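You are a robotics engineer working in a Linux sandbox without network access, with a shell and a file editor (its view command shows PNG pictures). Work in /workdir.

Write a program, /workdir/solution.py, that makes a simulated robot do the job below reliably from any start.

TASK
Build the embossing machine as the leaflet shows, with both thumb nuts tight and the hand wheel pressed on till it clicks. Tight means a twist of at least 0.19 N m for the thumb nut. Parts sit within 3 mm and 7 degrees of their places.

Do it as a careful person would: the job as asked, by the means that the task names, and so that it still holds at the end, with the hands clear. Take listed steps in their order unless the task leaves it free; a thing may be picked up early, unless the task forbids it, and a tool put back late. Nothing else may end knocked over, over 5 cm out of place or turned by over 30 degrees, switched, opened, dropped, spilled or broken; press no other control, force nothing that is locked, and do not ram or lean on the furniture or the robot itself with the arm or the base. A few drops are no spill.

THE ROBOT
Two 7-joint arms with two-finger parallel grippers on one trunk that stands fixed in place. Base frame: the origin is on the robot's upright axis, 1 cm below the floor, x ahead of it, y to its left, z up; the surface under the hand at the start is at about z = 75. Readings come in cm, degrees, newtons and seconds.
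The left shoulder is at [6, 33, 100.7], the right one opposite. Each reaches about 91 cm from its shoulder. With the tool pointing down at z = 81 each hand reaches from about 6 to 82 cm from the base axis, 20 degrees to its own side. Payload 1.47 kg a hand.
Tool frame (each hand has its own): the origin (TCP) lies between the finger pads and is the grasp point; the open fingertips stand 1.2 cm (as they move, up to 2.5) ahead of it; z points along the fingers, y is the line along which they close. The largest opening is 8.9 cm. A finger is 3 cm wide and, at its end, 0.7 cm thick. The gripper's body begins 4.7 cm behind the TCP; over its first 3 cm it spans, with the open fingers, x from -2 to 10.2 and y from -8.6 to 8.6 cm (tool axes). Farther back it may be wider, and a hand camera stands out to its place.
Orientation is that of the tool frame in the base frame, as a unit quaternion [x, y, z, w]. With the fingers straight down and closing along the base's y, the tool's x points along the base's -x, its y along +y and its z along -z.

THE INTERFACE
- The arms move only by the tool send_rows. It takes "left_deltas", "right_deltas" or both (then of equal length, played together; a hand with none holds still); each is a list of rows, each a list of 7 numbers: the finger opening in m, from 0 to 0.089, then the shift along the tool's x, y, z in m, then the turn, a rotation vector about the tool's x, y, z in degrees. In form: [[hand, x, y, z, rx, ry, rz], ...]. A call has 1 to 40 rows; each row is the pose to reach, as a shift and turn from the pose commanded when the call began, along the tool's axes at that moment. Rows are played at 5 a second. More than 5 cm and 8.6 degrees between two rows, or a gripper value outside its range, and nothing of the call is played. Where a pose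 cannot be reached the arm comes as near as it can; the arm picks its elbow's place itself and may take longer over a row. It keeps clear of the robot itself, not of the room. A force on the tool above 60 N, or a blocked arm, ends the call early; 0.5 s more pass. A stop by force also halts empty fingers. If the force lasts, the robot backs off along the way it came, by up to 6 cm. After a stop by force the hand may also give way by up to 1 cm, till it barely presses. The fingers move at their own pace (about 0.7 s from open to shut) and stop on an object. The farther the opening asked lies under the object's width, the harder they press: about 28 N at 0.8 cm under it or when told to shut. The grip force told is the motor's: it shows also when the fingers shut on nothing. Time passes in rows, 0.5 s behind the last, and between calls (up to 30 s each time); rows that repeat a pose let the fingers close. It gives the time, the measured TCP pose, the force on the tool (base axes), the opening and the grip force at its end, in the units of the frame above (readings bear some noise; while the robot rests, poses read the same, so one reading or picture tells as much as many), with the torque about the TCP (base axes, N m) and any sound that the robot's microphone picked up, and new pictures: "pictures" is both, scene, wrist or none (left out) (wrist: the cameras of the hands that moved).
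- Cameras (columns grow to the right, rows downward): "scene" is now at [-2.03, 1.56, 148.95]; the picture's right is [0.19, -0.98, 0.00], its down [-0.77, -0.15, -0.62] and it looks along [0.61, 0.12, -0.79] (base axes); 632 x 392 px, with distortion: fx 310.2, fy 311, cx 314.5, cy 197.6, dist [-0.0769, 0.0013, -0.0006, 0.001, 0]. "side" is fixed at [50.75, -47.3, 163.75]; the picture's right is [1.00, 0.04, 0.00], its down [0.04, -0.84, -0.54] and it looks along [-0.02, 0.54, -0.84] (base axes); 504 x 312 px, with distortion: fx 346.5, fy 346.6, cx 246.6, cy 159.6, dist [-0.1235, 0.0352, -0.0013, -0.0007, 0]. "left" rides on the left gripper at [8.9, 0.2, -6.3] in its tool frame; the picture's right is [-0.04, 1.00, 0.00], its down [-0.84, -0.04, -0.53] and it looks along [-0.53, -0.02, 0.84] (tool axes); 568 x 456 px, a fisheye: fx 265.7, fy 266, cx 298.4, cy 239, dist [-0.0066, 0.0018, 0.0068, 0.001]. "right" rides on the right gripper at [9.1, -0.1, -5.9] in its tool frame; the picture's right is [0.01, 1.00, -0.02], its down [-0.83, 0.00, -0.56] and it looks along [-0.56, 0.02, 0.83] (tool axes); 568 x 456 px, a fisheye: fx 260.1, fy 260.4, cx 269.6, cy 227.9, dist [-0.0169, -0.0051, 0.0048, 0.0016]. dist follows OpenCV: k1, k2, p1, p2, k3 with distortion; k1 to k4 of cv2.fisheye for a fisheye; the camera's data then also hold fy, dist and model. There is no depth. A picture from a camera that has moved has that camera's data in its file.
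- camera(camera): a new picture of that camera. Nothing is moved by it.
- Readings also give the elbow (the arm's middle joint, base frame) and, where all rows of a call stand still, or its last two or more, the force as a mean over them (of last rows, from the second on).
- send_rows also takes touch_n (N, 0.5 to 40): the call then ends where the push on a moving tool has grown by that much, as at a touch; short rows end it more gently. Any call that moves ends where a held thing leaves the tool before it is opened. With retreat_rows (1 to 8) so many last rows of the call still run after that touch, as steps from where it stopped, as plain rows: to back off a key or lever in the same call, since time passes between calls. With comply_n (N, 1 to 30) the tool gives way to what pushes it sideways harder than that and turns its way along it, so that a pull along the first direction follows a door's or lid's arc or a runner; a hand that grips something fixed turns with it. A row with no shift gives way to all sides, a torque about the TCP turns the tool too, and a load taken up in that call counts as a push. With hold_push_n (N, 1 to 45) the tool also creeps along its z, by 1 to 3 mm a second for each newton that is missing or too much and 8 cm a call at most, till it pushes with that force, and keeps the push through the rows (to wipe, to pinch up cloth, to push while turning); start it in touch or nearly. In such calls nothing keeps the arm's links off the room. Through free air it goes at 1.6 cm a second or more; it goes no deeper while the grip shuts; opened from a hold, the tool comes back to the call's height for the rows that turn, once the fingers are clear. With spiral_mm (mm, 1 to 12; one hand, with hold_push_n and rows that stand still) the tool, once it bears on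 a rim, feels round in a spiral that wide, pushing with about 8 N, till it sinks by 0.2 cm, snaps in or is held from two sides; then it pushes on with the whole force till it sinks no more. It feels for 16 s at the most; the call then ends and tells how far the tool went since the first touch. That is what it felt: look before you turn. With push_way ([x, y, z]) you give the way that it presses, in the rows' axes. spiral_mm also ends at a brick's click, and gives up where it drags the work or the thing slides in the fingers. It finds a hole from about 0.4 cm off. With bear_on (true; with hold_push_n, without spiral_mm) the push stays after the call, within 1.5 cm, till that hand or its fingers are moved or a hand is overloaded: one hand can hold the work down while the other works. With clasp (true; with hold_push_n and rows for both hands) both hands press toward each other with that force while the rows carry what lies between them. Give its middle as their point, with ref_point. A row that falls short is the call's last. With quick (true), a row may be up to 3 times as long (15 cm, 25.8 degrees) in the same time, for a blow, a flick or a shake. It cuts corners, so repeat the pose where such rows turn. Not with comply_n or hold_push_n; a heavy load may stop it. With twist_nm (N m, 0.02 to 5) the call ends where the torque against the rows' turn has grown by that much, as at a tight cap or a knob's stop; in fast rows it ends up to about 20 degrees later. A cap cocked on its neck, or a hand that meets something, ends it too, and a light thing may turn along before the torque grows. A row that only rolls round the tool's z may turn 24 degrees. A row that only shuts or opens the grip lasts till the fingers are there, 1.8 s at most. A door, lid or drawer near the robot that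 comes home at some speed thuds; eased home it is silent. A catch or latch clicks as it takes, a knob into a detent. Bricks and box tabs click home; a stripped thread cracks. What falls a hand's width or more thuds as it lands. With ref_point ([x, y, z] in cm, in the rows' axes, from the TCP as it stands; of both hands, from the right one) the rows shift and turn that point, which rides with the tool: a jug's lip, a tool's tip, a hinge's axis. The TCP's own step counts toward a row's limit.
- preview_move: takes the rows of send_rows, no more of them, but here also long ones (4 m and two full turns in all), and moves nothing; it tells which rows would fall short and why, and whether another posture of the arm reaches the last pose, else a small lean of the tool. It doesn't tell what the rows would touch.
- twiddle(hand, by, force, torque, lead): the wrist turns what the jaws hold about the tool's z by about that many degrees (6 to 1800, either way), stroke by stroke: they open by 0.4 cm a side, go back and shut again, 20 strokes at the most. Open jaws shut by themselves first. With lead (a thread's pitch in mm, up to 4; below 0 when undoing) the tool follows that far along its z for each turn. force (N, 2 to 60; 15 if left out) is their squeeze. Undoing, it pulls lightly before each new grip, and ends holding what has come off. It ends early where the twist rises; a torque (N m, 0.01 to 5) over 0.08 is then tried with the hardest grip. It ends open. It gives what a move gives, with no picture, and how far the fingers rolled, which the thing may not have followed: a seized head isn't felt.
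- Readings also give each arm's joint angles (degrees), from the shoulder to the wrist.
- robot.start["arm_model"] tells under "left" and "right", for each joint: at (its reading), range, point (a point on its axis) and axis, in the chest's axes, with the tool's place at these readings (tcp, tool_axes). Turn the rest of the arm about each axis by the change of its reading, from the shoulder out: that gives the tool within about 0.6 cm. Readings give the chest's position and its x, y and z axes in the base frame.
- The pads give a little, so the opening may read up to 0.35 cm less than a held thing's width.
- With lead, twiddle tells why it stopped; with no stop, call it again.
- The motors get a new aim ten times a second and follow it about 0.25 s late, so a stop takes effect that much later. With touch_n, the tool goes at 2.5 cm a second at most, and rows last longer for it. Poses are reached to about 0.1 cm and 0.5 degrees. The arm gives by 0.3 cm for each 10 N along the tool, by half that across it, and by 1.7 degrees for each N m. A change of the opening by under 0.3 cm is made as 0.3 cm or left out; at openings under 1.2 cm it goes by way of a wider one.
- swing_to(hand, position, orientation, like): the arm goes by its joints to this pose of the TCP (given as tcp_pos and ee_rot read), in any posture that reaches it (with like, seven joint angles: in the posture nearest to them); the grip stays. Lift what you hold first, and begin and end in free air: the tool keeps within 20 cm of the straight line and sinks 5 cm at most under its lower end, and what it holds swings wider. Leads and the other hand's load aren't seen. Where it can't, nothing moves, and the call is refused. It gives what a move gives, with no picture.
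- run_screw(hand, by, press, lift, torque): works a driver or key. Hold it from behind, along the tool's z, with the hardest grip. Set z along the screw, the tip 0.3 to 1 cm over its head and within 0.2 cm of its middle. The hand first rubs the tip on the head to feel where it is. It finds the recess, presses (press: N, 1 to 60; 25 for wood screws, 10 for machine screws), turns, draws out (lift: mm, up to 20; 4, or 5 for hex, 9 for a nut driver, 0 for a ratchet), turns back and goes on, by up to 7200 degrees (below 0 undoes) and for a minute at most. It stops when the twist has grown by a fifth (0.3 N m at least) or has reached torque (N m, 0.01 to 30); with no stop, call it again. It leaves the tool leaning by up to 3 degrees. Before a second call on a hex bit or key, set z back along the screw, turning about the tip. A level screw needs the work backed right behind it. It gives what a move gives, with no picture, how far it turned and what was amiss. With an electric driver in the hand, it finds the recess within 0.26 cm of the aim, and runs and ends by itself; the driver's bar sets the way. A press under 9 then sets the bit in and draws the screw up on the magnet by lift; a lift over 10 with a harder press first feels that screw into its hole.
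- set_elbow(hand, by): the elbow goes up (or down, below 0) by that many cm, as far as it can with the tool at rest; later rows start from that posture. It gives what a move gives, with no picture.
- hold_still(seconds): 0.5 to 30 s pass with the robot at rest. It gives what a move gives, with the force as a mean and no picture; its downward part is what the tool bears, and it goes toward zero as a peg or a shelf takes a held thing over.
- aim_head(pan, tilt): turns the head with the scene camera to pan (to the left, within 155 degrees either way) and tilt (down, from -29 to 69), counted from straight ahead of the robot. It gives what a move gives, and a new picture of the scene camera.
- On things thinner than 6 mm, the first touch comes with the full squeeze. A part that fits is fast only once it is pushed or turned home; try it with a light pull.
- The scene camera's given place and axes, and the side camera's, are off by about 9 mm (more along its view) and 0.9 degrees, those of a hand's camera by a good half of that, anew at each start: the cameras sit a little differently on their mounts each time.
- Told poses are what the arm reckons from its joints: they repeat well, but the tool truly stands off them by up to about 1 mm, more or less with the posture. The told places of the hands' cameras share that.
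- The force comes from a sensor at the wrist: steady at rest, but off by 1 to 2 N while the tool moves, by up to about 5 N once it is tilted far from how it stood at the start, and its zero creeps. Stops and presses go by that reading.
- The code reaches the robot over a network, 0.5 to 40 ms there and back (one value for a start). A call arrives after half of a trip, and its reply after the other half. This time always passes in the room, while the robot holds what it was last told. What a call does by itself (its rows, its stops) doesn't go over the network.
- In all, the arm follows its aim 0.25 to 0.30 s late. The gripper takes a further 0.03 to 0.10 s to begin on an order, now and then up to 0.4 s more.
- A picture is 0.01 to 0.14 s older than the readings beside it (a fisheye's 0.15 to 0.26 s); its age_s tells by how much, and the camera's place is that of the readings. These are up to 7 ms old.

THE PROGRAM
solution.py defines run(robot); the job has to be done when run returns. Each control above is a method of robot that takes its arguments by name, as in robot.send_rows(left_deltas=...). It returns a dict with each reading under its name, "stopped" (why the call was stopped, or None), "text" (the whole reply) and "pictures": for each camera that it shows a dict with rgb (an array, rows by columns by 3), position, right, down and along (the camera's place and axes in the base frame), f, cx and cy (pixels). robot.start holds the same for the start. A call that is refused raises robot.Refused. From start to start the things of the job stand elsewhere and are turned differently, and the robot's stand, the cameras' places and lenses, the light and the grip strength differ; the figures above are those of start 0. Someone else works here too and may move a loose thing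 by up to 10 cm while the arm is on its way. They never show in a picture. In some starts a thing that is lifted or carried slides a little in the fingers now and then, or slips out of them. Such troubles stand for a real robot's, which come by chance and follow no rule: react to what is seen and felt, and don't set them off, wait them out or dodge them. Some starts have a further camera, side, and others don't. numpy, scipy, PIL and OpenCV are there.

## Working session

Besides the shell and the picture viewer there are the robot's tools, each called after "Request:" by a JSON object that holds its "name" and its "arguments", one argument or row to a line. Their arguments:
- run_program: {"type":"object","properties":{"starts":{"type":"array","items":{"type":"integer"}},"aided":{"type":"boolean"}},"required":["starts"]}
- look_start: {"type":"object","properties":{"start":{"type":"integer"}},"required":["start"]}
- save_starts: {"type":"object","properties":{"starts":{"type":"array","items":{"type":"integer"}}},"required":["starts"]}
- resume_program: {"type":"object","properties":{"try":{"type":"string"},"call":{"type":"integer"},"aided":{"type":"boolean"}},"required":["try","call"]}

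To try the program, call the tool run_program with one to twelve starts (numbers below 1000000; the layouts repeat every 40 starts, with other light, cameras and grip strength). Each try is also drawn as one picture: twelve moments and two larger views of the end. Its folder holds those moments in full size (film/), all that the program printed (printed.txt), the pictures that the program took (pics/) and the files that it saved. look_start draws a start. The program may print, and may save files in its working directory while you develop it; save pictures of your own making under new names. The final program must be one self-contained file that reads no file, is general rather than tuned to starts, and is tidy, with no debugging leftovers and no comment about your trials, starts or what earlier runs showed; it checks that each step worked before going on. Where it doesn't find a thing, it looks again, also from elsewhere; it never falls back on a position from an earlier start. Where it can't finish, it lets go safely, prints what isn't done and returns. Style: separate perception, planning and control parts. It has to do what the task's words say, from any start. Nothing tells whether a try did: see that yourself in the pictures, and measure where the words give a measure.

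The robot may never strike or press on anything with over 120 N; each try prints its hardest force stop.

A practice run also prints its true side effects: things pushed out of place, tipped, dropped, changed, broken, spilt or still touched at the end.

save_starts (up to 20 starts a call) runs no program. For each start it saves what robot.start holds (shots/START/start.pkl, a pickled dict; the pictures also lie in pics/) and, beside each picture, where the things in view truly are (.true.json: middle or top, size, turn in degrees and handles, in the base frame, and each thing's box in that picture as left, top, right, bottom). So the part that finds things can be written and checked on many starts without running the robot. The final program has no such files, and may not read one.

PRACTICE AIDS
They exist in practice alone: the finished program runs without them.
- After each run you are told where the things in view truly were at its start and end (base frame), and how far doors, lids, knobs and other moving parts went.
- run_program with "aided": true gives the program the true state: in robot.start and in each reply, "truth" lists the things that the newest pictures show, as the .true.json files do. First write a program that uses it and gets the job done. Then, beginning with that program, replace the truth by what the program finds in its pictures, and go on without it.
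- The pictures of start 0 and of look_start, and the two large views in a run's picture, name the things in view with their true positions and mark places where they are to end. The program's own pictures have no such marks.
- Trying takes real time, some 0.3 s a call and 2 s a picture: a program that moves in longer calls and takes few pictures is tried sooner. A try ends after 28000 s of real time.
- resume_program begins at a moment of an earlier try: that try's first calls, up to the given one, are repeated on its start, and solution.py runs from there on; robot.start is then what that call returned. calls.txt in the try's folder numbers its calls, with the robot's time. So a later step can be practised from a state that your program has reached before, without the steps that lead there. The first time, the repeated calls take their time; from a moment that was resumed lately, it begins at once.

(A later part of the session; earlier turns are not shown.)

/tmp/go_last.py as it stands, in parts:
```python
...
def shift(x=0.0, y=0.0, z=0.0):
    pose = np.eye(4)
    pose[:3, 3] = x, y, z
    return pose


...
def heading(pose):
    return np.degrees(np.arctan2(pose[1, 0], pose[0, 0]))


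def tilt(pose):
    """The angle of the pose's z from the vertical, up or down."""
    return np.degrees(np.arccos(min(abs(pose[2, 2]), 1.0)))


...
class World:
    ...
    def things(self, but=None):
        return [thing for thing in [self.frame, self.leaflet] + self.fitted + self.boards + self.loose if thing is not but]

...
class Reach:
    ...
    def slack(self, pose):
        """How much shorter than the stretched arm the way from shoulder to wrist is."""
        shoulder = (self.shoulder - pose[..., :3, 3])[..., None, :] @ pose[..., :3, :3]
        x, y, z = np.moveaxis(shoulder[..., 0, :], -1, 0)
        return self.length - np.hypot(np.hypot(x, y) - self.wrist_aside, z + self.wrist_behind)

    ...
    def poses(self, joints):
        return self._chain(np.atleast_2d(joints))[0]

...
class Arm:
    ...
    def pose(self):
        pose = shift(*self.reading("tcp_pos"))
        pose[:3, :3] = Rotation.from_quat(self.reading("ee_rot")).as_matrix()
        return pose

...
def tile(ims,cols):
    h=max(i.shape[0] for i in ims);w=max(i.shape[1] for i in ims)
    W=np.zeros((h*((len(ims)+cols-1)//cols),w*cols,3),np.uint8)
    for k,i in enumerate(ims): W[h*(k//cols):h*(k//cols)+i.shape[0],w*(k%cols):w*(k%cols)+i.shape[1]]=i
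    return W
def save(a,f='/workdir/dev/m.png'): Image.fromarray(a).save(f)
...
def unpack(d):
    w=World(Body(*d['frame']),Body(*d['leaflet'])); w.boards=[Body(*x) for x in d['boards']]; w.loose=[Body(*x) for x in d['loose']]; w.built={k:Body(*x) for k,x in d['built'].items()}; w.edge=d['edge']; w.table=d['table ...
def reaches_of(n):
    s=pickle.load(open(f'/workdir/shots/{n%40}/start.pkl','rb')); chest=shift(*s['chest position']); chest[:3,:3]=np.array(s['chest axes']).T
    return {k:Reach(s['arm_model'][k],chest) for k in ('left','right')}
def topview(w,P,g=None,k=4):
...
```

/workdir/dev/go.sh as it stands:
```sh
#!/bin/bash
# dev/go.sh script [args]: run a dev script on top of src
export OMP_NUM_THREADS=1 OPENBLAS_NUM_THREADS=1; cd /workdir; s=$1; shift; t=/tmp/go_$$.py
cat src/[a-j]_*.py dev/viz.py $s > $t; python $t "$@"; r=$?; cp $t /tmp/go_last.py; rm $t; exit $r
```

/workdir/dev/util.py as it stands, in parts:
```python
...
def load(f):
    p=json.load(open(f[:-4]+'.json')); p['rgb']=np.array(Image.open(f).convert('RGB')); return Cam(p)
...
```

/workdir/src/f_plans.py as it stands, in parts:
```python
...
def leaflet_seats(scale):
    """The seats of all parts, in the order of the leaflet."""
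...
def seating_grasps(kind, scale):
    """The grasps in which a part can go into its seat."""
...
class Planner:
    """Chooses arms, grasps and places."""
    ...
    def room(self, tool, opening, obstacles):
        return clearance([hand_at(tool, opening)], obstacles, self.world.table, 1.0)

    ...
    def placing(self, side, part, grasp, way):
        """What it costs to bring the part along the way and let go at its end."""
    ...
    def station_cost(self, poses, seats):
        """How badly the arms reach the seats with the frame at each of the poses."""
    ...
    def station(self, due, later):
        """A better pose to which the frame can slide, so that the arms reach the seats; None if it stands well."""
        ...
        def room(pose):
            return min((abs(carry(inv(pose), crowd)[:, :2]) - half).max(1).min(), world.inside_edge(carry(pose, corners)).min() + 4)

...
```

View /workdir/runs/040_start54/film.png

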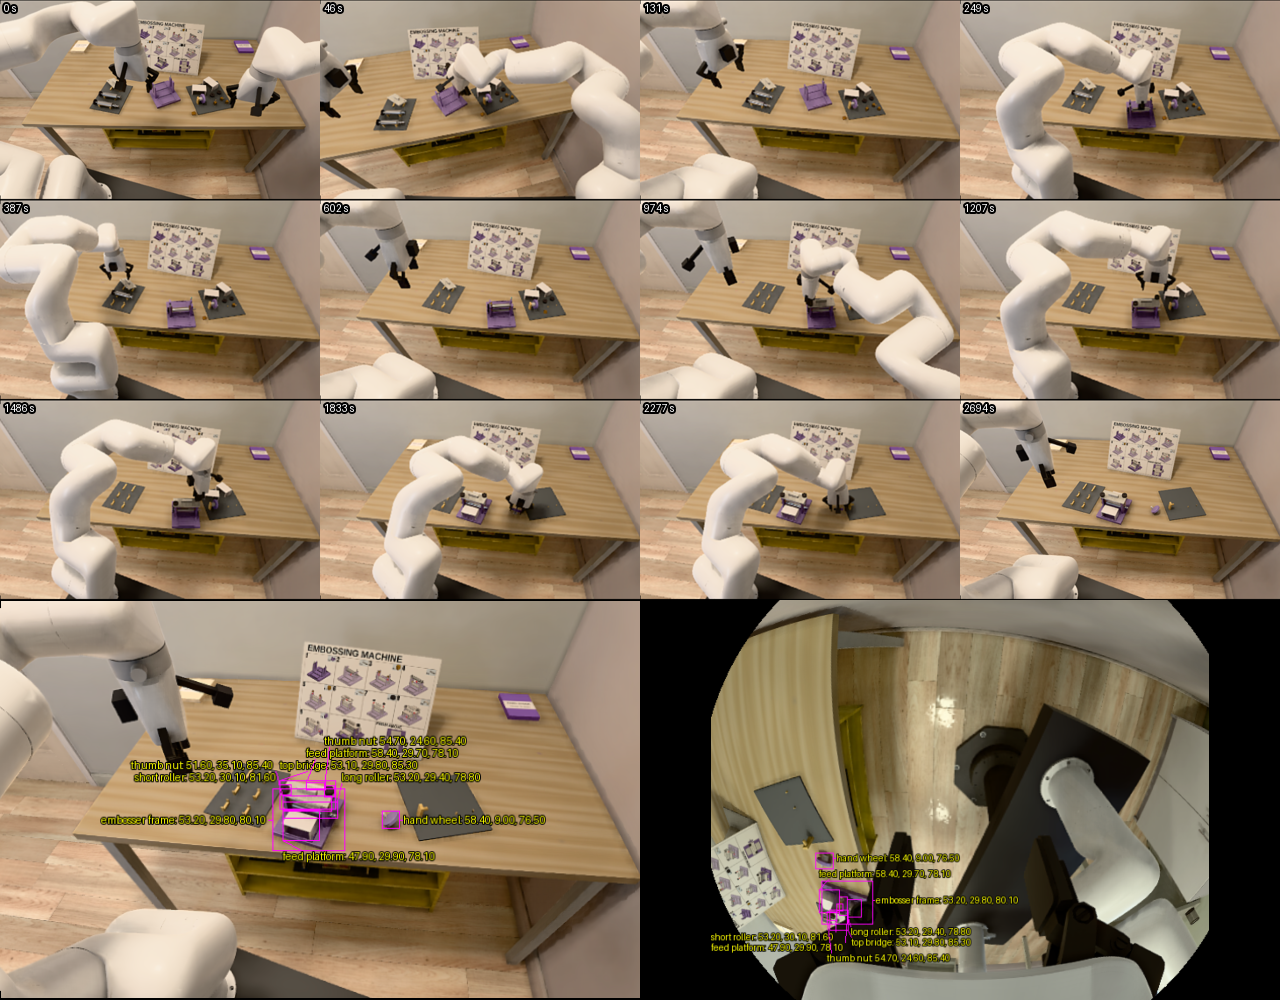

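```bash
cd /workdir && sed -n '656,689p;711,726p' runs/040_start54/log.txt | grep -v "hold_still\|camera" | cut -c1-220; sed -n '1076,1100p' runs/040_start54/log.txt | grep -v "hold_still\|camera" | cut -c1-150; cat > dev/w54.py <<'EOF'
ims=[]
for c in (467,758,813,855,946):
    d=pickle.load(open(f'runs/040_start54/state_{c}.pkl','rb')); w=unpack(d); P=Planner(w,reaches_of(54)); S=leaflet_seats(w.scale)
    print(c,w.frame.pose[:3,3],heading(w.frame.pose),P.station_cost(w.frame.pose[None],S[-1:])); g=P.station(S[-1:],[]) if c>850 else None
    if g is not None: print('goal',g[:3,3],heading(g),P.station_cost(g[None],S[-1:]))
    ims.append(topview(w,P,g,3))
seat=S[-1]; part=[p for p in w.loose if p.kind=='wheel'][0]; goal=w.frame.pose@seat.poses[0]
for gr in seating_grasps('wheel',w.scale):
    t=goal@gr.hold; print(round(tilt(t)),round(float(P.reaches['right'].slack(t)),2),P.room(t,gr.width+.7,w.things(but=part)),P.placing('right',part,gr,[w.frame.pose@shift(*seat.way[0])@seat.poses[0],goal]))
save(tile(ims,3))
EOF
dev/go.sh dev/w54.py
```

```text
>> frame 0.72 [-0.    0.    0.    0.    0.   -0.15] true-est [-0.01 -0.01  0.01] yaw 0.1 tilt 0
>> sits 0.88 [ 0.03 -0.    0.7 ] [-0.17 -1.28 -0.26] true-est [ 0.02 -0.05  0.81] yaw -42.9 tilt 0
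#516 t=1119.9 send_rows right n=3 {} p=[57.47, 11.7, 90.05] F=[0.56, -0.7, -0.26] M=[0.1, 0.06, -0.01] w=3.07/0.1 q=[42, 49, -1, 55, 1, 76, 108] 
#517 t=1120.8 send_rows right n=2 {} p=[57.44, 11.79, 89.77] F=[0.8, -0.7, -0.2] M=[0.09, 0.12, -0.01] w=3.07/0.0 q=[42, 49, -1, 56, 1, 75, 108] 
#518 t=1123.7 send_rows right n=12 {} p=[57.47, 11.83, 89.84] F=[0.6, -0.3, 0.4] M=[0.03, 0.09, 0.0] w=3.07/0.0 q=[24, 53, 34, 55, -27, 78, -106] 
#519 t=1125.9 send_rows right n=8 {'touch_n': 4.0} p=[57.4, 11.71, 87.99] F=[0.67, -0.84, -0.17] M=[0.08, 0.08, -0.01] w=3.07/0.0 q=[24, 53, 34, 58, -27, 75, -105] 
#520 t=1127.0 send_rows right n=2 {} p=[57.41, 11.72, 88.01] F=[0.78, -0.45, 0.01] M=[0.11, 0.07, 0.0] w=2.61/28.0 q=[24, 53, 34, 58, -27, 75, -105] 
#521 t=1128.9 send_rows right n=15 {'hold_push_n': 3.0, 'twist_nm': 0.12} p=[57.3, 11.7, 87.98] F=[-1.9, -0.9, 0.9] M=[0.18, 0.14, -0.26] w=2.61/27.8 q=[32, 50, 16, 59, -13, 72, -10] ['stopped in row 8 (right hand): the 
>> stroke 67 168 [ 0.09 -0.06  0.03] [ 16.5 -10.2] 2.61 [-1.9 -0.9  0.9] True
#522 t=1130.1 send_rows right n=2 {} p=[57.5, 11.61, 87.96] F=[-0.02, -2.25, 0.74] M=[0.26, 0.21, -0.15] w=2.93/0.1 q=[32, 50, 17, 59, -13, 72, -11] 
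#523 t=1131.2 send_rows right n=3 {} p=[57.28, 11.73, 88.87] F=[-0.3, 0.5, -16.4] M=[-0.15, -0.11, -0.16] w=2.96/0.1 q=[33, 50, 16, 57, -13, 75, -11] 
>> frame 0.51 [ 0.53 -0.13 -0.    0.    0.   -2.59] true-est [-0.26  0.    0.51] yaw 0.7 tilt 5
#526 t=1134.4 send_rows right n=3 {} p=[57.34, 11.04, 90.43] F=[0.4, -0.6, -0.1] M=[0.08, 0.06, -0.01] w=2.96/0.0 q=[31, 47, 17, 60, -12, 74, -12] 
#527 t=1137.0 send_rows right n=6 {} p=[57.44, 11.03, 90.6] F=[0.6, -0.5, -0.1] M=[0.06, 0.08, 0.0] w=2.96/0.1 q=[24, 50, 31, 59, -24, 76, -97] 
#528 t=1138.9 send_rows right n=10 {'touch_n': 4.0} p=[57.35, 11.08, 89.24] F=[0.4, -1.0, 0.8] M=[0.07, 0.1, -0.01] w=2.96/0.0 q=[24, 51, 31, 59, -24, 76, -97] ["stopped in row 7 (right hand): the force on the tool chang
#529 t=1139.8 send_rows right n=2 {} p=[57.36, 11.1, 89.24] F=[0.59, -0.9, 0.57] M=[0.09, 0.1, 0.0] w=2.96/0.1 q=[24, 51, 31, 59, -24, 76, -97] 
#530 t=1141.2 send_rows right n=4 {} p=[57.36, 11.07, 91.08] F=[0.6, -0.8, 0.3] M=[0.11, 0.09, -0.01] w=2.96/0.1 q=[25, 50, 31, 57, -24, 78, -97] 
>> TROUBLE the fingers missed the nut
>> ===== thumb nut at the wheel end call 530 cpu 123
>> frame 0.44 [-0.06  0.11  0.01  0.    0.   -0.94] true-est [1.98 0.03 0.  ] yaw -0.3 tilt 0
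>> sits 0.0 [0.08 0.   0.03] [-0.5   0.44 -0.02] true-est [2.03 0.09 0.81] yaw 43.7 tilt 0
#533 t=1144.7 send_rows right n=8 {} p=[57.68, 10.64, 92.64] F=[0.63, -0.81, 0.13] M=[0.09, 0.09, 0.0] w=8.87/0.1 q=[26, 50, 28, 55, -21, 80, -82] 
#534 t=1146.0 swing_to right n=0 {} p=[57.71, 10.64, 92.76] F=[0.7, -0.4, 0.1] M=[0.04, 0.11, -0.01] w=8.87/0.1 q=[40, 47, 1, 55, 0, 78, -90] 
#537 t=1151.2 send_rows right n=18 {} p=[56.87, 10.7, 92.61] F=[0.7, -0.88, 0.22] M=[0.12, 0.07, -0.01] w=8.87/0.1 q=[48, 45, -12, 59, 9, 77, -4] 
>> frame 0.36 [-0.04  0.01 -0.    0.    0.   -0.12] true-est [2.03 0.06 0.  ] yaw -0.2 tilt 0
>> sits 0.0 [-0.    0.07  0.07] [-0.54  0.2  -0.03] true-est [2.08 0.09 0.81] yaw 43.8 tilt 0
>> ===== thumb nut at the wheel end call 557 cpu 136
#558 t=1207.3 send_rows left n=7 {} p=[56.75, 11.0, 92.71] F=[0.43, 0.62, 0.46] M=[-0.1, 0.05, 0.0] w=8.84/0.1 q=[21, 18, 3, 101, -1, 62, 31] 
#561 t=1212.3 send_rows left n=17 {} p=[57.4, 10.6, 92.66] F=[0.27, 0.74, 0.53] M=[-0.14, 0.02, -0.01] w=8.84/0.0 q=[31, 19, -8, 99, 3, 62, 119] 
>> frame 0.36 [-0.05  0.03  0.    0.    0.   -0.04] true-est [2.08 0.03 0.  ] yaw -0.2 tilt 0
#564 t=1215.7 send_rows left n=6 {} p=[54.36, 13.93, 96.78] F=[0.14, 0.82, 0.49] M=[-0.12, 0.02, 0.0] w=8.84/0.0 q=[30, 10, -9, 105, 2, 65, 120] 
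#567 t=1221.7 send_rows left n=22 {} p=[57.61, 14.23, 94.44] F=[0.33, 0.66, 0.49] M=[-0.12, 0.04, -0.01] w=8.84/0.1 q=[19, 16, 2, 100, -1, 64, 1] 
>> frame wide 0.76 [ 2.11  0.03 -0.02  0.    0.    0.1 ] true-est [-0.08  0.03  0.02] yaw -0.3 tilt 0
>> sits 0.77 [-0.   -0.    0.69] [ 0.36 -0.24 -0.26] true-est [-0.03  0.06  0.83] yaw 43.7 tilt 0
>> ===== hand wheel call 855 cpu 155
#856 t=1690.3 send_rows right n=40 {} p=[46.3, -35.49, 111.4] F=[-0.2, -0.2, -0.6] M=[-0.01, -0.01, -0.01] w=8.53/0.0 q=[20, -16, -13, 110, -17, 86, 1
#857 t=1693.2 send_rows right n=12 {} p=[32.13, -42.1, 112.02] F=[0.34, -0.58, -0.7] M=[0.07, 0.09, -0.01] w=8.53/0.1 q=[8, -40, -17, 124, -11, 95, 11
#858 t=1694.5 swing_to right n=0 {} p=[32.0, -41.97, 111.97] F=[0.4, -0.1, -0.4] M=[0.0, 0.06, -0.01] w=8.53/0.0 q=[-20, -38, 1, 125, 0, 93, 101] 
#859 t=1698.7 send_rows left n=18 {} p=[51.58, 29.23, 90.93] F=[0.67, 0.91, 0.63] M=[-0.16, 0.09, -0.01] w=2.61/0.1 q=[11, 1, -7, 125, 0, 53, 93] 
>> frame 0.8 [-0.   -0.03 -0.    0.    0.    0.18] true-est [0.   0.01 0.03] yaw -0.2 tilt 0
#862 t=1702.9 send_rows left n=12 {'touch_n': 4.0} p=[51.47, 29.17, 87.69] F=[0.42, 0.86, 0.92] M=[-0.13, 0.06, -0.01] w=2.61/0.0 q=[11, 4, -6, 127, 0
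#863 t=1704.2 send_rows left n=4 {'touch_n': 4.0} p=[51.45, 29.24, 87.47] F=[0.39, 0.92, 0.89] M=[-0.14, 0.07, -0.01] w=2.61/0.0 q=[11, 4, -6, 128, 1,
#864 t=1705.3 send_rows left n=2 {} p=[51.41, 29.24, 87.46] F=[-0.73, 1.08, 1.01] M=[-0.23, 0.07, -0.17] w=1.36/28.1 q=[11, 4, -6, 128, 1, 47, 92] 
#865 t=1708.7 send_rows left n=14 {} p=[53.11, 29.88, 87.45] F=[-11.77, -4.34, 5.24] M=[0.02, 0.25, 0.17] w=1.36/28.1 q=[10, 8, -7, 124, 1, 49, 91] 
#866 t=1710.7 send_rows left n=2 {} p=[53.1, 29.88, 87.45] F=[0.31, 0.94, 0.74] M=[-0.18, 0.08, -0.02] w=2.55/0.0 q=[10, 7, -7, 124, 1, 49, 91] 
#867 t=1712.6 send_rows left n=7 {} p=[53.53, 30.28, 90.98] F=[0.2, 1.0, 0.8] M=[-0.16, 0.05, -0.02] w=2.55/0.1 q=[10, 5, -7, 121, 1, 54, 91] 
#868 t=1714.0 send_rows left n=4 {} p=[53.25, 31.38, 90.9] F=[0.39, 0.96, 0.77] M=[-0.13, 0.07, -0.02] w=8.87/0.2 q=[9, 4, -8, 122, 1, 54, 87] 
>> frame 0.81 [ 0.07  0.06 -0.    0.    0.    0.65] true-est [-0.01  0.04  0.04] yaw 0.2 tilt 0
#871 t=1720.0 send_rows left n=20 {} p=[62.48, -2.53, 89.24] F=[0.49, 0.71, 0.74] M=[-0.14, 0.07, 0.0] w=8.87/0.0 q=[30, 44, 4, 65, -3, 70, 94] 
#874 t=1726.2 send_rows left n=23 {} p=[64.45, -0.21, 87.35] F=[0.32, 0.83, 0.86] M=[-0.13, 0.07, -0.01] w=8.87/0.1 q=[16, 49, 23, 64, -18, 71, -22] 
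#875 t=1727.3 swing_to left n=0 {} p=[64.43, -0.21, 87.43] F=[0.2, 0.9, 0.8] M=[-0.15, 0.05, -0.01] w=8.87/0.0 q=[29, 47, 1, 64, -1, 70, -29] 
467 [53.887 15.881 74.418] -66.90546638517291 [3.649]
758 [54.7   13.394 74.382] -71.29225599464202 [6.312]
813 [50.568 29.452 74.395] -170.48658610498688 [0.]
855 [51.525 29.2   74.396] -91.98103453931607 [0.]
goal [53.525 30.2   74.396] -91.98103453931607 [0.]
946 [53.158 29.79  74.389] -91.15455765461589 [0.]Traceback (most recent call last):
  File "/tmp/go_13055.py", line 2467, in <module>
    seat=S[-1]; part=[p for p in w.loose if p.kind=='wheel'][0]; goal=w.frame.pose@seat.poses[0]
                     ~~~~~~~~~~~~~~~~~~~~~~~~~~~~~~~~~~~~~~~^^^
IndexError: list index out of range
```

View /workdir/dev/m.png

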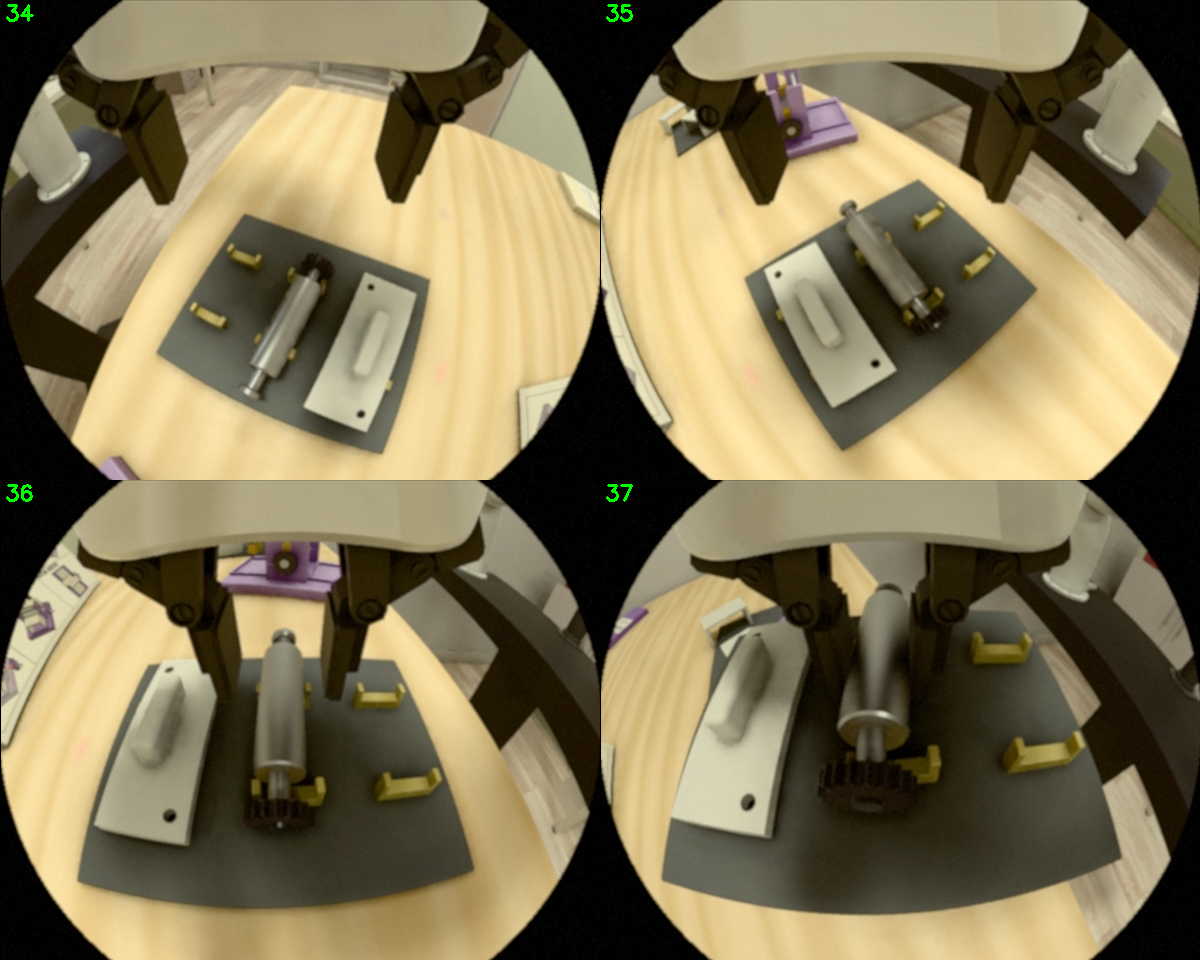

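```bash
cd /workdir && ls && ls dev runs 2>/dev/null | head -120 && wc -l src/*.py
```

```text
dev
pics
runs
shots
solution.py
src
start0
dev:
ba.py
base.py
build.sh
c1.py
c2.py
cal2.pkl
cal3.pkl
cal4.pkl
cal5.pkl
cal_006_start20.pkl
dims.py
e1.py
e2.py
e3.py
e4.py
e5.py
e6.py
e7.py
ed.py
edge.py
edge2.py
errs.py
ex1.py
ex2.py
fake.py
final.sh
fit1.py
fit2.py
fit3.py
fit4.py
flip.py
flip2.py
go.sh
grips.py
i_job_old.py
last.sh
lg.sh
lifts.py
lint.py
log.py
m.png
m2.png
mkset.py
mksurv.py
mont.py
moved.py
nut2.py
nut3.py
ov.py
p1.py
p2.py
p3.py
param.py
resume.sh
short.py
show.py
sum.sh
t1.py
t2.py
t3.py
t4.py
t5.py
t6.py
t7.py
t8.py
t9.py
tab.py
util.py
viz.py
w54.py
worlds

runs:
002_start1
004_start0
005_start5
006_start20
007_start20
008_start20
009_start1
009_start15
010_start1
010_start15
011_start0
011_start10
011_start11
011_start12
011_start13
011_start14
011_start17
011_start2
011_start3
011_start4
011_start5
011_start7
012_start17
012_start2
013_start2
014_start2
015_start2
016_start2
017_start2
018_start2
019_start2
020_start16
020_start18
020_start19
020_start6
020_start8
020_start9
021_start8
022_start18
023_start9
024_start1
024_start10
024_start11
024_start14
024_start15
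024_start26
   202 src/a_geometry.py
   150 src/b_shapes.py
   285 src/c_vision.py
   346 src/d_finding.py
   189 src/e_reach.py
   340 src/f_plans.py
   152 src/g_arm.py
   191 src/h_bench.py
   528 src/i_job.py
  2383 total
```

```bash
cd /workdir && cat src/f_plans.py
```

```text
# A seat lists the poses, in the frame's axes, in which a part sits right, and the offsets along its way in.
Seat = namedtuple("Seat", "name kind poses way")
# A grasp gives the tool's pose in the part's axes as the part is taken, and as it is carried. These differ where
# a plate is pinched askew: it swings into line with the fingers as it is lifted.
Grasp = namedtuple("Grasp", "hold carried width cost")
Transfer = namedtuple("Transfer", "side grasp opening goal cost")

LOWER_AXIS, WHEEL_SEAT = 4.6, 8.65
SPAN_PER_DEGREE = 0.02


def leaflet_seats(scale):
    """The seats of all parts, in the order of the leaflet."""
    def seat(name, kind, place, turns, *way):
        return Seat(name, kind, [shift(*scale * np.array(place)) @ spin for spin in turns], scale * np.array(way))

    def spins(axis, angles):
        return [turn(axis, angle) for angle in angles]

    # A roller's gear and a block's flange go down beside the upright, and only then up against it.
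    seats, ends = [], (("gear", -1), ("wheel", 1))
    for kind, level, axis in (("long roller", "lower", LOWER_AXIS), ("short roller", "upper", LOWER_AXIS + JOURNAL + BLOCK_HEIGHT)):
        top = UPRIGHT_TOP - axis
        seats.append(seat(kind, kind, (0, 0, axis), spins("x", range(-60, 61, 15)),
                          (-0.35, 0, top + 2.2), (-0.35, 0, top + 0.85), (-0.08, 0, top + 0.8)))
        seats += [seat(f"{level} bearing block at the {end} end", "block", (a * BLOCK_SEAT, 0, axis + JOURNAL / 2), spins("z", [90 - 90 * a]),
                       (-a * 0.2, 0, top + 0.3), (-a * 0.2, 0, top - 1.25), (a * 0.08, 0, top - 1.3)) for end, a in ends]
    seats.append(seat("top bridge", "bridge", (0, 0, UPRIGHT_TOP), spins("z", (0, 180)), (0, 0, 2.6)))
    seats += [seat(f"thumb nut at the {end} end", "nut", (*a * STUD, UPRIGHT_TOP + BRIDGE_PLATE),
                   spins("z", range(0, 360, NUT_FLAT)), (0, 0, 2.0)) for end, a in ends]
    seats += [seat(f"{which} feed platform", "platform", (0, a * (POCKET_Y + 0.07), DECK), spins("z", (0, 180)),
                   (0, a * 1.2, 1.8), (0, 0, 1.2)) for which, a in (("rear", 1), ("front", -1))]
    return seats + [seat("hand wheel", "wheel", (WHEEL_SEAT, 0, LOWER_AXIS), [np.eye(4)], (2.6, 0, 0))]


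def pinches(point, width, depths, leans, turns=(np.eye(4),), cost=0.0, asides=(0.0,)):
    """Grasps that close on a point along y, from above or leaning about y, with the camera on either side.

    The fingertips pass the point by one of the depths, and the pads' middle lies one of the ways aside;
    the first of each is preferred.
    """
    return [Grasp(hold, hold, width, cost + 2 * abs(depth - depths[0]) + 0.5 * abs(aside - asides[0]))
            for spin, lean, flip, depth, aside in itertools.product(turns, leans, (0, 180), depths, asides)
            for hold in [shift(*point) @ spin @ turn("y", lean) @ shift(aside, 0, finger_tip(width) - depth) @ turn("z", flip) @ TOOL_DOWN]]


@lru_cache(None)
def seating_grasps(kind, scale):
    """The grasps in which a part can go into its seat."""
    leans, across = range(-40, 41, 10), [turn("z", 90)]
    if kind.endswith("roller"):
        rolls = [turn("x", roll) for roll in range(-30, 31, 15)]
        return pinches((0, 0, 0), 2.6 * scale, (1.0, 0.6), range(-30, 31, 10), rolls, asides=(0.0, -1.0, 1.0))
    if kind == "block":
        return [grasp for lean in (3, 8, 13) for grasp in pinches(
            (FLANGE_FACE * scale - 0.1, 0, 0.65 + 3 * np.sin(np.radians(lean))), 1.8 * scale, (0,), [-lean], asides=(-1.5,))]
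    if kind == "bridge":
        return (pinches((0, 0, 1.9 * scale), 1.25 * scale, (0.9, 0.6, 0.3), leans)
                + pinches((0, 0, 1.9 * scale), 5.5 * scale, (0.9, 0.6, 0.3), leans, across, 1.0))
    if kind == "nut":
        return pinches((0, 0, 0.9 * scale), NUT_WIDTH * scale, (0.5,), [0], [turn("z", yaw) for yaw in range(0, 180, NUT_FLAT)])
    if kind == "platform":
        return pinches((0, 0, 3.3 * scale), 8.0 * scale, (0.9,), leans, across)
    return pinches((0.1 * scale, 0, 0), 5.2 * scale, (1.0,), range(10, 41, 10))


@lru_cache(None)
def moving_grasps(kind, scale):
    """The grasps in which a part can be put down elsewhere."""
    all_round, grasps, asides = range(-180, 180, 15), list(seating_grasps(kind, scale)), (0.0, -1.1, 1.1)
    if kind == "block":
        for (x, width, yaw), z in itertools.product(((-0.4, 1.8, 0), (0.3, 0.96, 0), (0, 1.35, 90)), (0, -0.5, 0.5)):
            grasps += pinches(scale * np.array([x, 0, BLOCK_HEIGHT / 2 + z]), width * scale, (0.45, 0.15), all_round,
                              [turn("z", yaw)], 2 * abs(z), asides)
        grasps += pinches((0, 0, BLOCK_HEIGHT / 2 * scale), 1.9 * scale, (0.45, 0.15, -0.15), all_round, [turn("x", 90)], 0, asides)
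    if kind == "nut":
        grasps += pinches((0, 0, 0.8 * scale), NUT_WIDTH * scale, (0.4, 0.15), all_round,
                          [turn("z", yaw) for yaw in range(0, 180, NUT_FLAT)], asides=asides)
    if kind == "bridge":
        for a, askew in itertools.product((-1, 1), (0, 20, 35)):
            point, span = scale * np.array([0, a * 1.9, BRIDGE_PLATE / 2]), BRIDGE_PLATE * scale + SPAN_PER_DEGREE * askew
            taken, in_line = (pinches(point, span, (0.4,), [0], [turn("x", -a * (90 + over))], 1 + askew / 15) for over in (askew, 0))
            grasps += [grasp._replace(carried=other.hold) for grasp, other in zip(taken, in_line)]
    if kind == "platform":
        grasps += pinches((0, 0, 3.8 * scale), 5.0 * scale, (1.2,), all_round, cost=0.5)
        grasps += pinches((0, 0, 2.3 * scale), 8.0 * scale, (0.6, 0.0), all_round, [turn("z", 90)], 0.5)
        for a in (-1, 1):
            grasps += pinches((a * 3.3 * scale, 0, 3.3 * scale), 5.0 * scale, (1.0,), all_round, cost=1.0)
    if kind == "wheel":
        grasps += pinches((0.1 * scale, 0, 0), 5.2 * scale, (1.0, 0.5), all_round,
                          [turn("x", roll) for roll in range(0, 180, 30)], asides=(0.0, -0.8, 0.8))
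    return grasps


def way_out(part):
    """The poses through which a part leaves its place: up, and a wheel first off its peg."""
    if part.kind == "wheel" and abs(part.pose[2, 0]) < 0.3:
        return [shift(z=0.05) @ part.pose @ shift(3.3 * part.scale), shift(z=2) @ part.pose @ shift(3.3 * part.scale)]
    return [shift(z=2.5) @ part.pose]


def backed_off(tool, part):
    """The tool drawn back until its fingers are clear of the part."""
    return tool @ shift(z=-(5.0 if part.kind == "wheel" else 3.5))


def bracing(scale, distance):
    """The tool's pose, in the frame's axes, in which its shut fingertips stand so far from the lower gear's face."""
    return (shift(-GEAR_FACE * scale - distance, 0, (LOWER_AXIS - 0.1) * scale) @ turn("y", -22) @ shift(-1.62)
            @ TOOL_DOWN @ shift(z=0.15 - finger_tip(SHUT)))


def resting_poses(part, spot, slant=0, tipped=0):
    """Poses in which the part can be let go at the spot, on its foot or tipped; from a slant it falls into place."""
    rests = RESTS[part.kind][part.kind == "wheel":][tipped:tipped + 1]
    slants = [turn(axis, sense * slant) for axis in "xy" for sense in (-1, 1)] if slant else [np.eye(4)]
    return [set_on(part, spot, turn("z", yaw) @ over @ rest) for yaw, over, rest in
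            itertools.product(range(0, 360 if tipped else SEARCHES[search_kind(part.kind)][4], 30), slants, rests)]


class Planner:
    """Chooses arms, grasps and places."""

    def __init__(self, world, reaches):
        self.world, self.reaches = world, reaches

    def room(self, tool, opening, obstacles):
        return clearance([hand_at(tool, opening)], obstacles, self.world.table, 1.0)

    def picking(self, side, part, grasp):
        """What it costs to take the part in this grasp, and how wide the fingers open for it."""
        tool, obstacles = part.pose @ grasp.hold, self.world.things(but=part)
        way = [backed_off(tool, part), between(backed_off(tool, part), tool, 0.5), tool]
        best, nearly_shut = (np.inf, None), min(grasp.width + 0.3, WIDE_OPEN)
        for play, cost in ((1.4, 0.0), (0.7, 1.0)):
            opening = min(grasp.width + play, WIDE_OPEN)
            room = self.room(tool, opening, obstacles)
            if room > 0.1 and cost < best[0] and all(self.room(tool, width, [part]) > 0.03 for width in (opening, nearly_shut)):
                room = min(room, self.room(tool, nearly_shut, obstacles), *(self.room(pose, opening, obstacles) for pose in way[:2]))
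                if room > 0.1:
                    best = min(best, (cost + 10 * max(0.0, 0.3 - room), opening))
        if best[1] is None:
            return best
        mishaps = sum(np.less(gap(tool, failed), (1.5, 25)).all() for failed in self.world.failed_grips)
        return best[0] + 3 * mishaps + self.reaches[side].posture(way + [pose @ grasp.hold for pose in way_out(part)])[1], best[1]

    def placing(self, side, part, grasp, way):
        """What it costs to bring the part along the way and let go at its end."""
        tools, obstacles = [pose @ grasp.carried for pose in way], self.world.things(but=part)
        opening = min(grasp.width + 0.7, WIDE_OPEN)
        room = self.room(tools[-1], opening, obstacles)
        if room < 0.05:
            return np.inf
        tools.append(backed_off(tools[-1], part))
        room = min(room, self.room(tools[0], opening, obstacles), self.room(tools[-1], opening, obstacles))
        hidden = any(obstacle.blocks(part.at(way[0]).middle[None], carry(tools[0], CAMERA))[0] for obstacle in obstacles)
        return 6 * max(0.0, 0.5 - room) + 4 * hidden + self.reaches[side].posture(tools)[1] if room > 0.05 else np.inf

    def transfer(self, part, grasps, goals, offsets, patience=40):
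        """The best arm, grasp and goal for bringing the part to one of the goals, by way of the offsets."""
        holds, ups, options = np.array([grasp.hold for grasp in grasps]), np.array([part.pose] + goals)[:, 2, :3].T, []
        tips = np.array([carry(grasp.hold, [(x, 0, finger_tip(grasp.width)) for x in (-1.5, 1.5)]) for grasp in grasps])
        above_foot = ((tips @ ups).min(1) > part.scale * (part.shape.corners @ ups).min(0)).T
        for side, reach in self.reaches.items():
            picks, places = part.pose @ holds, np.array(goals)[:, None] @ [grasp.carried for grasp in grasps]
            slack = np.minimum(reach.slack(picks), np.minimum(reach.slack(places), reach.slack(shift(*offsets[0]) @ places)))
            lean = np.degrees(np.arccos(np.clip(-picks[:, 2, 2], -1, 1))), np.degrees(np.arccos(np.clip(-places[..., 2, 2], -1, 1)))
            cost = (lean[0] / 20) ** 2 + (lean[1] / 15) ** 2 + [grasp.cost for grasp in grasps] + 1 / np.maximum(slack, 0.3)
            fit = (slack > 0.4) & (np.maximum(*lean) < 62) & above_foot[0] & above_foot[1:]
            options += [(cost[n, k], side, k, n) for n, k in zip(*np.nonzero(fit))]
        best, picking = None, {}
        for cost, side, k, n in sorted(options):
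            if best and (cost > best.cost or patience <= 0):
                break
            if (side, k) not in picking:
                picking[side, k] = self.picking(side, part, grasps[k])
            effort, opening = picking[side, k]
            if np.isfinite(effort):
                patience -= 1
                effort += self.placing(side, part, grasps[k], [shift(*offset) @ goals[n] for offset in offsets] + [goals[n]])
                if np.isfinite(effort) and (best is None or cost + effort < best.cost):
                    best = Transfer(side, grasps[k], opening, n, cost + effort)
        return best

    def to_seat(self, part, seat, patience=40):
        """The best transfer into the seat. The wheel goes on from the right, while the left hand backs its shaft."""
        frame, planner = self.world.frame.pose, Planner(self.world, {"right": self.reaches["right"]}) if part.kind == "wheel" else self
        return planner.transfer(part, seating_grasps(part.kind, part.scale), [frame @ pose for pose in seat.poses],
                                seat.way @ frame[:3, :3].T, patience)

    def next_part(self, seat):
        """The part to take for a seat, with its transfer if there is one. One that has fallen on the machine goes first."""
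        def effort(part, plan):
            takeable = bool(plan) or self.can_take(part)
            fallen = self.world.ground(part.middle[None])[0] > self.world.table + 1.0
            return (plan.cost if plan else 100 + tilt(part.pose) - 50 * takeable) - 1000 * (fallen and takeable)

        plans = [(part, self.to_seat(part, seat, 5)) for part in self.world.loose if part.kind == seat.kind]
        return min(plans, key=lambda pair: effort(*pair))

    def without(self, *parts):
        """A planner for the table as it would be without these loose parts."""
        world = copy.copy(self.world)
        world.loose = [part for part in world.loose if part not in parts]
        return Planner(world, self.reaches)

    def free_spots(self, part, shunned=None):
        """Level places with room for the part: far from a shunned point, or else where both arms reach."""
        world, girth = self.world, part.scale * norm(part.shape.corners[:, :2], axis=1).max()
        places = grid(45, 1.5) + (55, 0, 0)
        places = places[world.inside_edge(places) > girth + 2.0]
        places[:, 2] = world.ground(places)
        ring = lathe("z", ((0, girth + 0.7),), sides=8)
        level = np.all([world.ground(places + offset) == places[:, 2] for offset in ring], axis=0)
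        crowd = np.vstack([thing.probes for thing in world.things(but=part)])
        room = np.full(len(places), np.inf)
        for height in np.unique(places[:, 2]):
            here = places[:, 2] == height
            room[here] = KDTree(crowd[crowd[:, 2] > height + 0.3, :2]).query(places[here, :2])[0] - girth
        tools = np.array([shift(*place) @ shift(z=4) @ TOOL_DOWN for place in places])
        slacks = np.array([reach.slack(tools) for reach in self.reaches.values()])
        merit = 2 * np.minimum(room, 3.0) + np.minimum(slacks.max(0), 3) - norm(places - part.middle, axis=1) / 15
        merit += np.minimum(world.inside_edge(places), 10) * (1.5 if part.kind == "wheel" else 0.2)
        if shunned is None:
            merit += np.clip(slacks.min(0), -8, 3)
        else:
            merit += np.minimum(np.minimum(*(norm(places - point, axis=1) for point in (shunned, world.frame.middle))), 22)
        spots = []
        for k in np.argsort(-merit):
            if level[k] and room[k] > 0.8 and slacks[:, k].max() > -3 and all(norm(places[k] - spot) > 5 for spot in spots):
                spots.append(places[k])
        return spots[:8]

    def to_any(self, part, goals):
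        """The best transfer after which the part looks as at one of the goals, with its goal."""
        goals = [goal @ same for goal in goals for same in symmetries(part.kind, part.scale)]
        plan = goals and self.transfer(part, moving_grasps(part.kind, part.scale), goals, [(0, 0, 2.0)])
        return (plan, goals[plan.goal]) if plan else None

    def to_better_place(self, part, seat):
        """A transfer to a free spot from which the part can be seated; failing that, to any spot."""
        spots, later = self.free_spots(part), self.without(part)
        for spot in spots:
            onward = ranked((goal, -plan.cost) for goal in resting_poses(part, spot) if (plan := later.to_seat(part.at(goal), seat, 0)))
            if move := self.to_any(part, [goal for goal, merit in onward if merit > onward[0][1] - 1.5]):
                return move
        return self.to_spots(part, spots)

    def to_spots(self, part, spots):
        """A transfer to one of the spots. A part that has fallen over and can't be set upright is turned halfway."""
        slants = (0, 45, 30) if part.kind == "bridge" else (0, 15, 30)
        manners = [(slant, tipped) for tipped in range(1 if part.pose[2, 2] > 0.8 else 3) for slant in slants]
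        for manner, spot in itertools.product(manners, spots):
            if move := self.to_any(part, resting_poses(part, spot, *manner)):
                return move
        return None

    def can_take(self, part):
        grasps = [grasp._replace(carried=grasp.hold) for grasp in moving_grasps(part.kind, part.scale)]
        return self.transfer(part, grasps, [part.pose], [(0, 0, 2.0)], 0) is not None

    def in_the_way(self, part):
        """A loose part that keeps the hands from this one and can be taken out of the way."""
        near = sorted((other for other in self.world.loose if other is not part), key=lambda other: other.distance(part.probes).min())[:4]
        for others in itertools.chain(itertools.combinations(near, 1), itertools.combinations(near, 2)):
            if self.without(*others).can_take(part):
                for other in others:
                    if self.to_spots(other, self.free_spots(other, part.middle)):
                        return other
        return None

    def aside(self, side, part, hold, width):
        """A pose in which the arm can put down the part that it holds."""
        for tipped, spot in itertools.product(range(4), self.free_spots(part)):
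            goals = [goal @ same for goal in resting_poses(part, spot, 0, tipped) for same in symmetries(part.kind, part.scale)]
            for goal in sorted(goals, key=lambda goal: (goal @ hold)[2, 2])[:24]:
                if np.isfinite(self.placing(side, part, Grasp(hold, hold, width, 0.0), [shift(z=2.0) @ goal, goal])):
                    return goal
        return None

    # ----- where the frame stands

    def station_cost(self, poses, seats):
        """How badly the arms reach the seats with the frame at each of the poses."""
        world, cost = self.world, np.zeros(len(poses))
        for seat in seats:
            place = seat.poses[0][:3, 3]
            hand = shift(*place) @ shift(z=max(seat.way[0, 2], 3.0) + 3.0)
            leans = {"platform": turn("x", -10 * np.sign(place[1])), "wheel": turn("y", 25)}
            tools = poses @ hand @ leans.get(seat.kind, np.eye(4)) @ TOOL_DOWN
            short = {side: np.maximum(0, 2.0 - reach.slack(tools)) for side, reach in self.reaches.items()}
            owner = "left" if seat.kind in ROLLER_BOARD_KINDS else "right"
            cost += 3 * np.minimum(*short.values()) + 0.6 * np.minimum(short[owner], 10.0 if seat.kind == "platform" else 2.0)
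            if seat.kind == "wheel":
                cost += 3 * short["right"] + 3 * np.maximum(0, 2.0 - self.reaches["left"].slack(poses @ shift(z=3) @ bracing(world.scale, 0)))
                crowd = np.vstack([thing.probes for thing in [world.leaflet] + world.boards])
                tall = KDTree(crowd[crowd[:, 2] > world.table + 1.7, :2])
                cost += 2 * np.maximum(0, 7.0 - tall.query((poses @ shift(*place + seat.way[0]))[:, :2, 3])[0])
        return cost

    def station(self, due, later):
        """A better pose to which the frame can slide, so that the arms reach the seats; None if it stands well."""
        world, frame = self.world, self.world.frame
        yaws = range(-130, 131, 10) if world.built else range(-60, 61, 5)
        moves = np.array([(0, 0, 0), *itertools.product(range(-20, 9), range(-16, 17), yaws)], float)
        poses = np.array([shift(x, y) @ frame.pose @ turn("z", yaw) for x, y, yaw in moves])
        half, corners = frame.scale * frame.shape.high[:2], frame.scale * frame.shape.solids[0]
        margin = world.inside_edge(corners @ poses[:, :3, :3].swapaxes(1, 2) + poses[:, None, :3, 3]).min(1)
        cost = self.station_cost(poses, due) + 0.3 * self.station_cost(poses, later)
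        cost += 0.8 * np.maximum(0, 1.0 - margin) if later else 3.0 * np.maximum(0, 1.5 - margin)
        for part in world.loose:
            cost += np.maximum(0, 3.5 + part.radius - (abs((inv(poses) @ np.r_[part.middle, 1])[:, :2]) - half).max(1))
        cost += norm(moves[:, :2], axis=1) / 20 + abs(moves[:, 2]) / 60
        crowd = np.vstack([thing.probes for thing in [world.leaflet] + world.boards + world.loose])
        crowd = crowd[(crowd[:, 2] < world.table + 6) & (norm(crowd - frame.middle, axis=1) < 40)]

        def room(pose):
            return min((abs(carry(inv(pose), crowd)[:, :2]) - half).max(1).min(), world.inside_edge(carry(pose, corners)).min() + 4)

        for k in np.argsort(cost):
            if cost[k] > cost[0] - 1.0:
                break
            if margin[k] > -1.5 and room(poses[k]) > 1.0 and all(
                    room(between(frame.pose, poses[k], share)) > min(0.6, room(frame.pose) - 0.1) for share in np.linspace(0.1, 0.9, 9)):
                return poses[k]
        return None

    def frame_slide(self, goal):
        """The transfer that slides the frame to the goal: by the bridge's handle once that is fast, else by an upright."""
        world, scale, leans = self.world, self.world.scale, range(-40, 41, 10)
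        kinds = [part.kind for part in world.built.values()]
        if "nut" in kinds:
            world = copy.copy(world)
            world.frame, world.built = world.machine, {}
            grasps = pinches((0, 0, (UPRIGHT_TOP + 1.9) * scale), 1.25 * scale, (0.9, 0.6, 0.3), leans)
        else:
            grasps = [grasp for a in (-1, 1) for grasp in
                      pinches(scale * np.array([a * STUD[0], -a * 0.9, 9.0]), 0.8 * scale, (0.9, 0.5), leans, [turn("z", 90)])
                      + pinches(scale * np.array([a * STUD[0], 0, 9.5]), 5.2 * scale, (1.5,), leans, cost=1.0)]
        return Planner(world, self.reaches).transfer(world.frame, grasps, [goal], [(0, 0, 0)])
```

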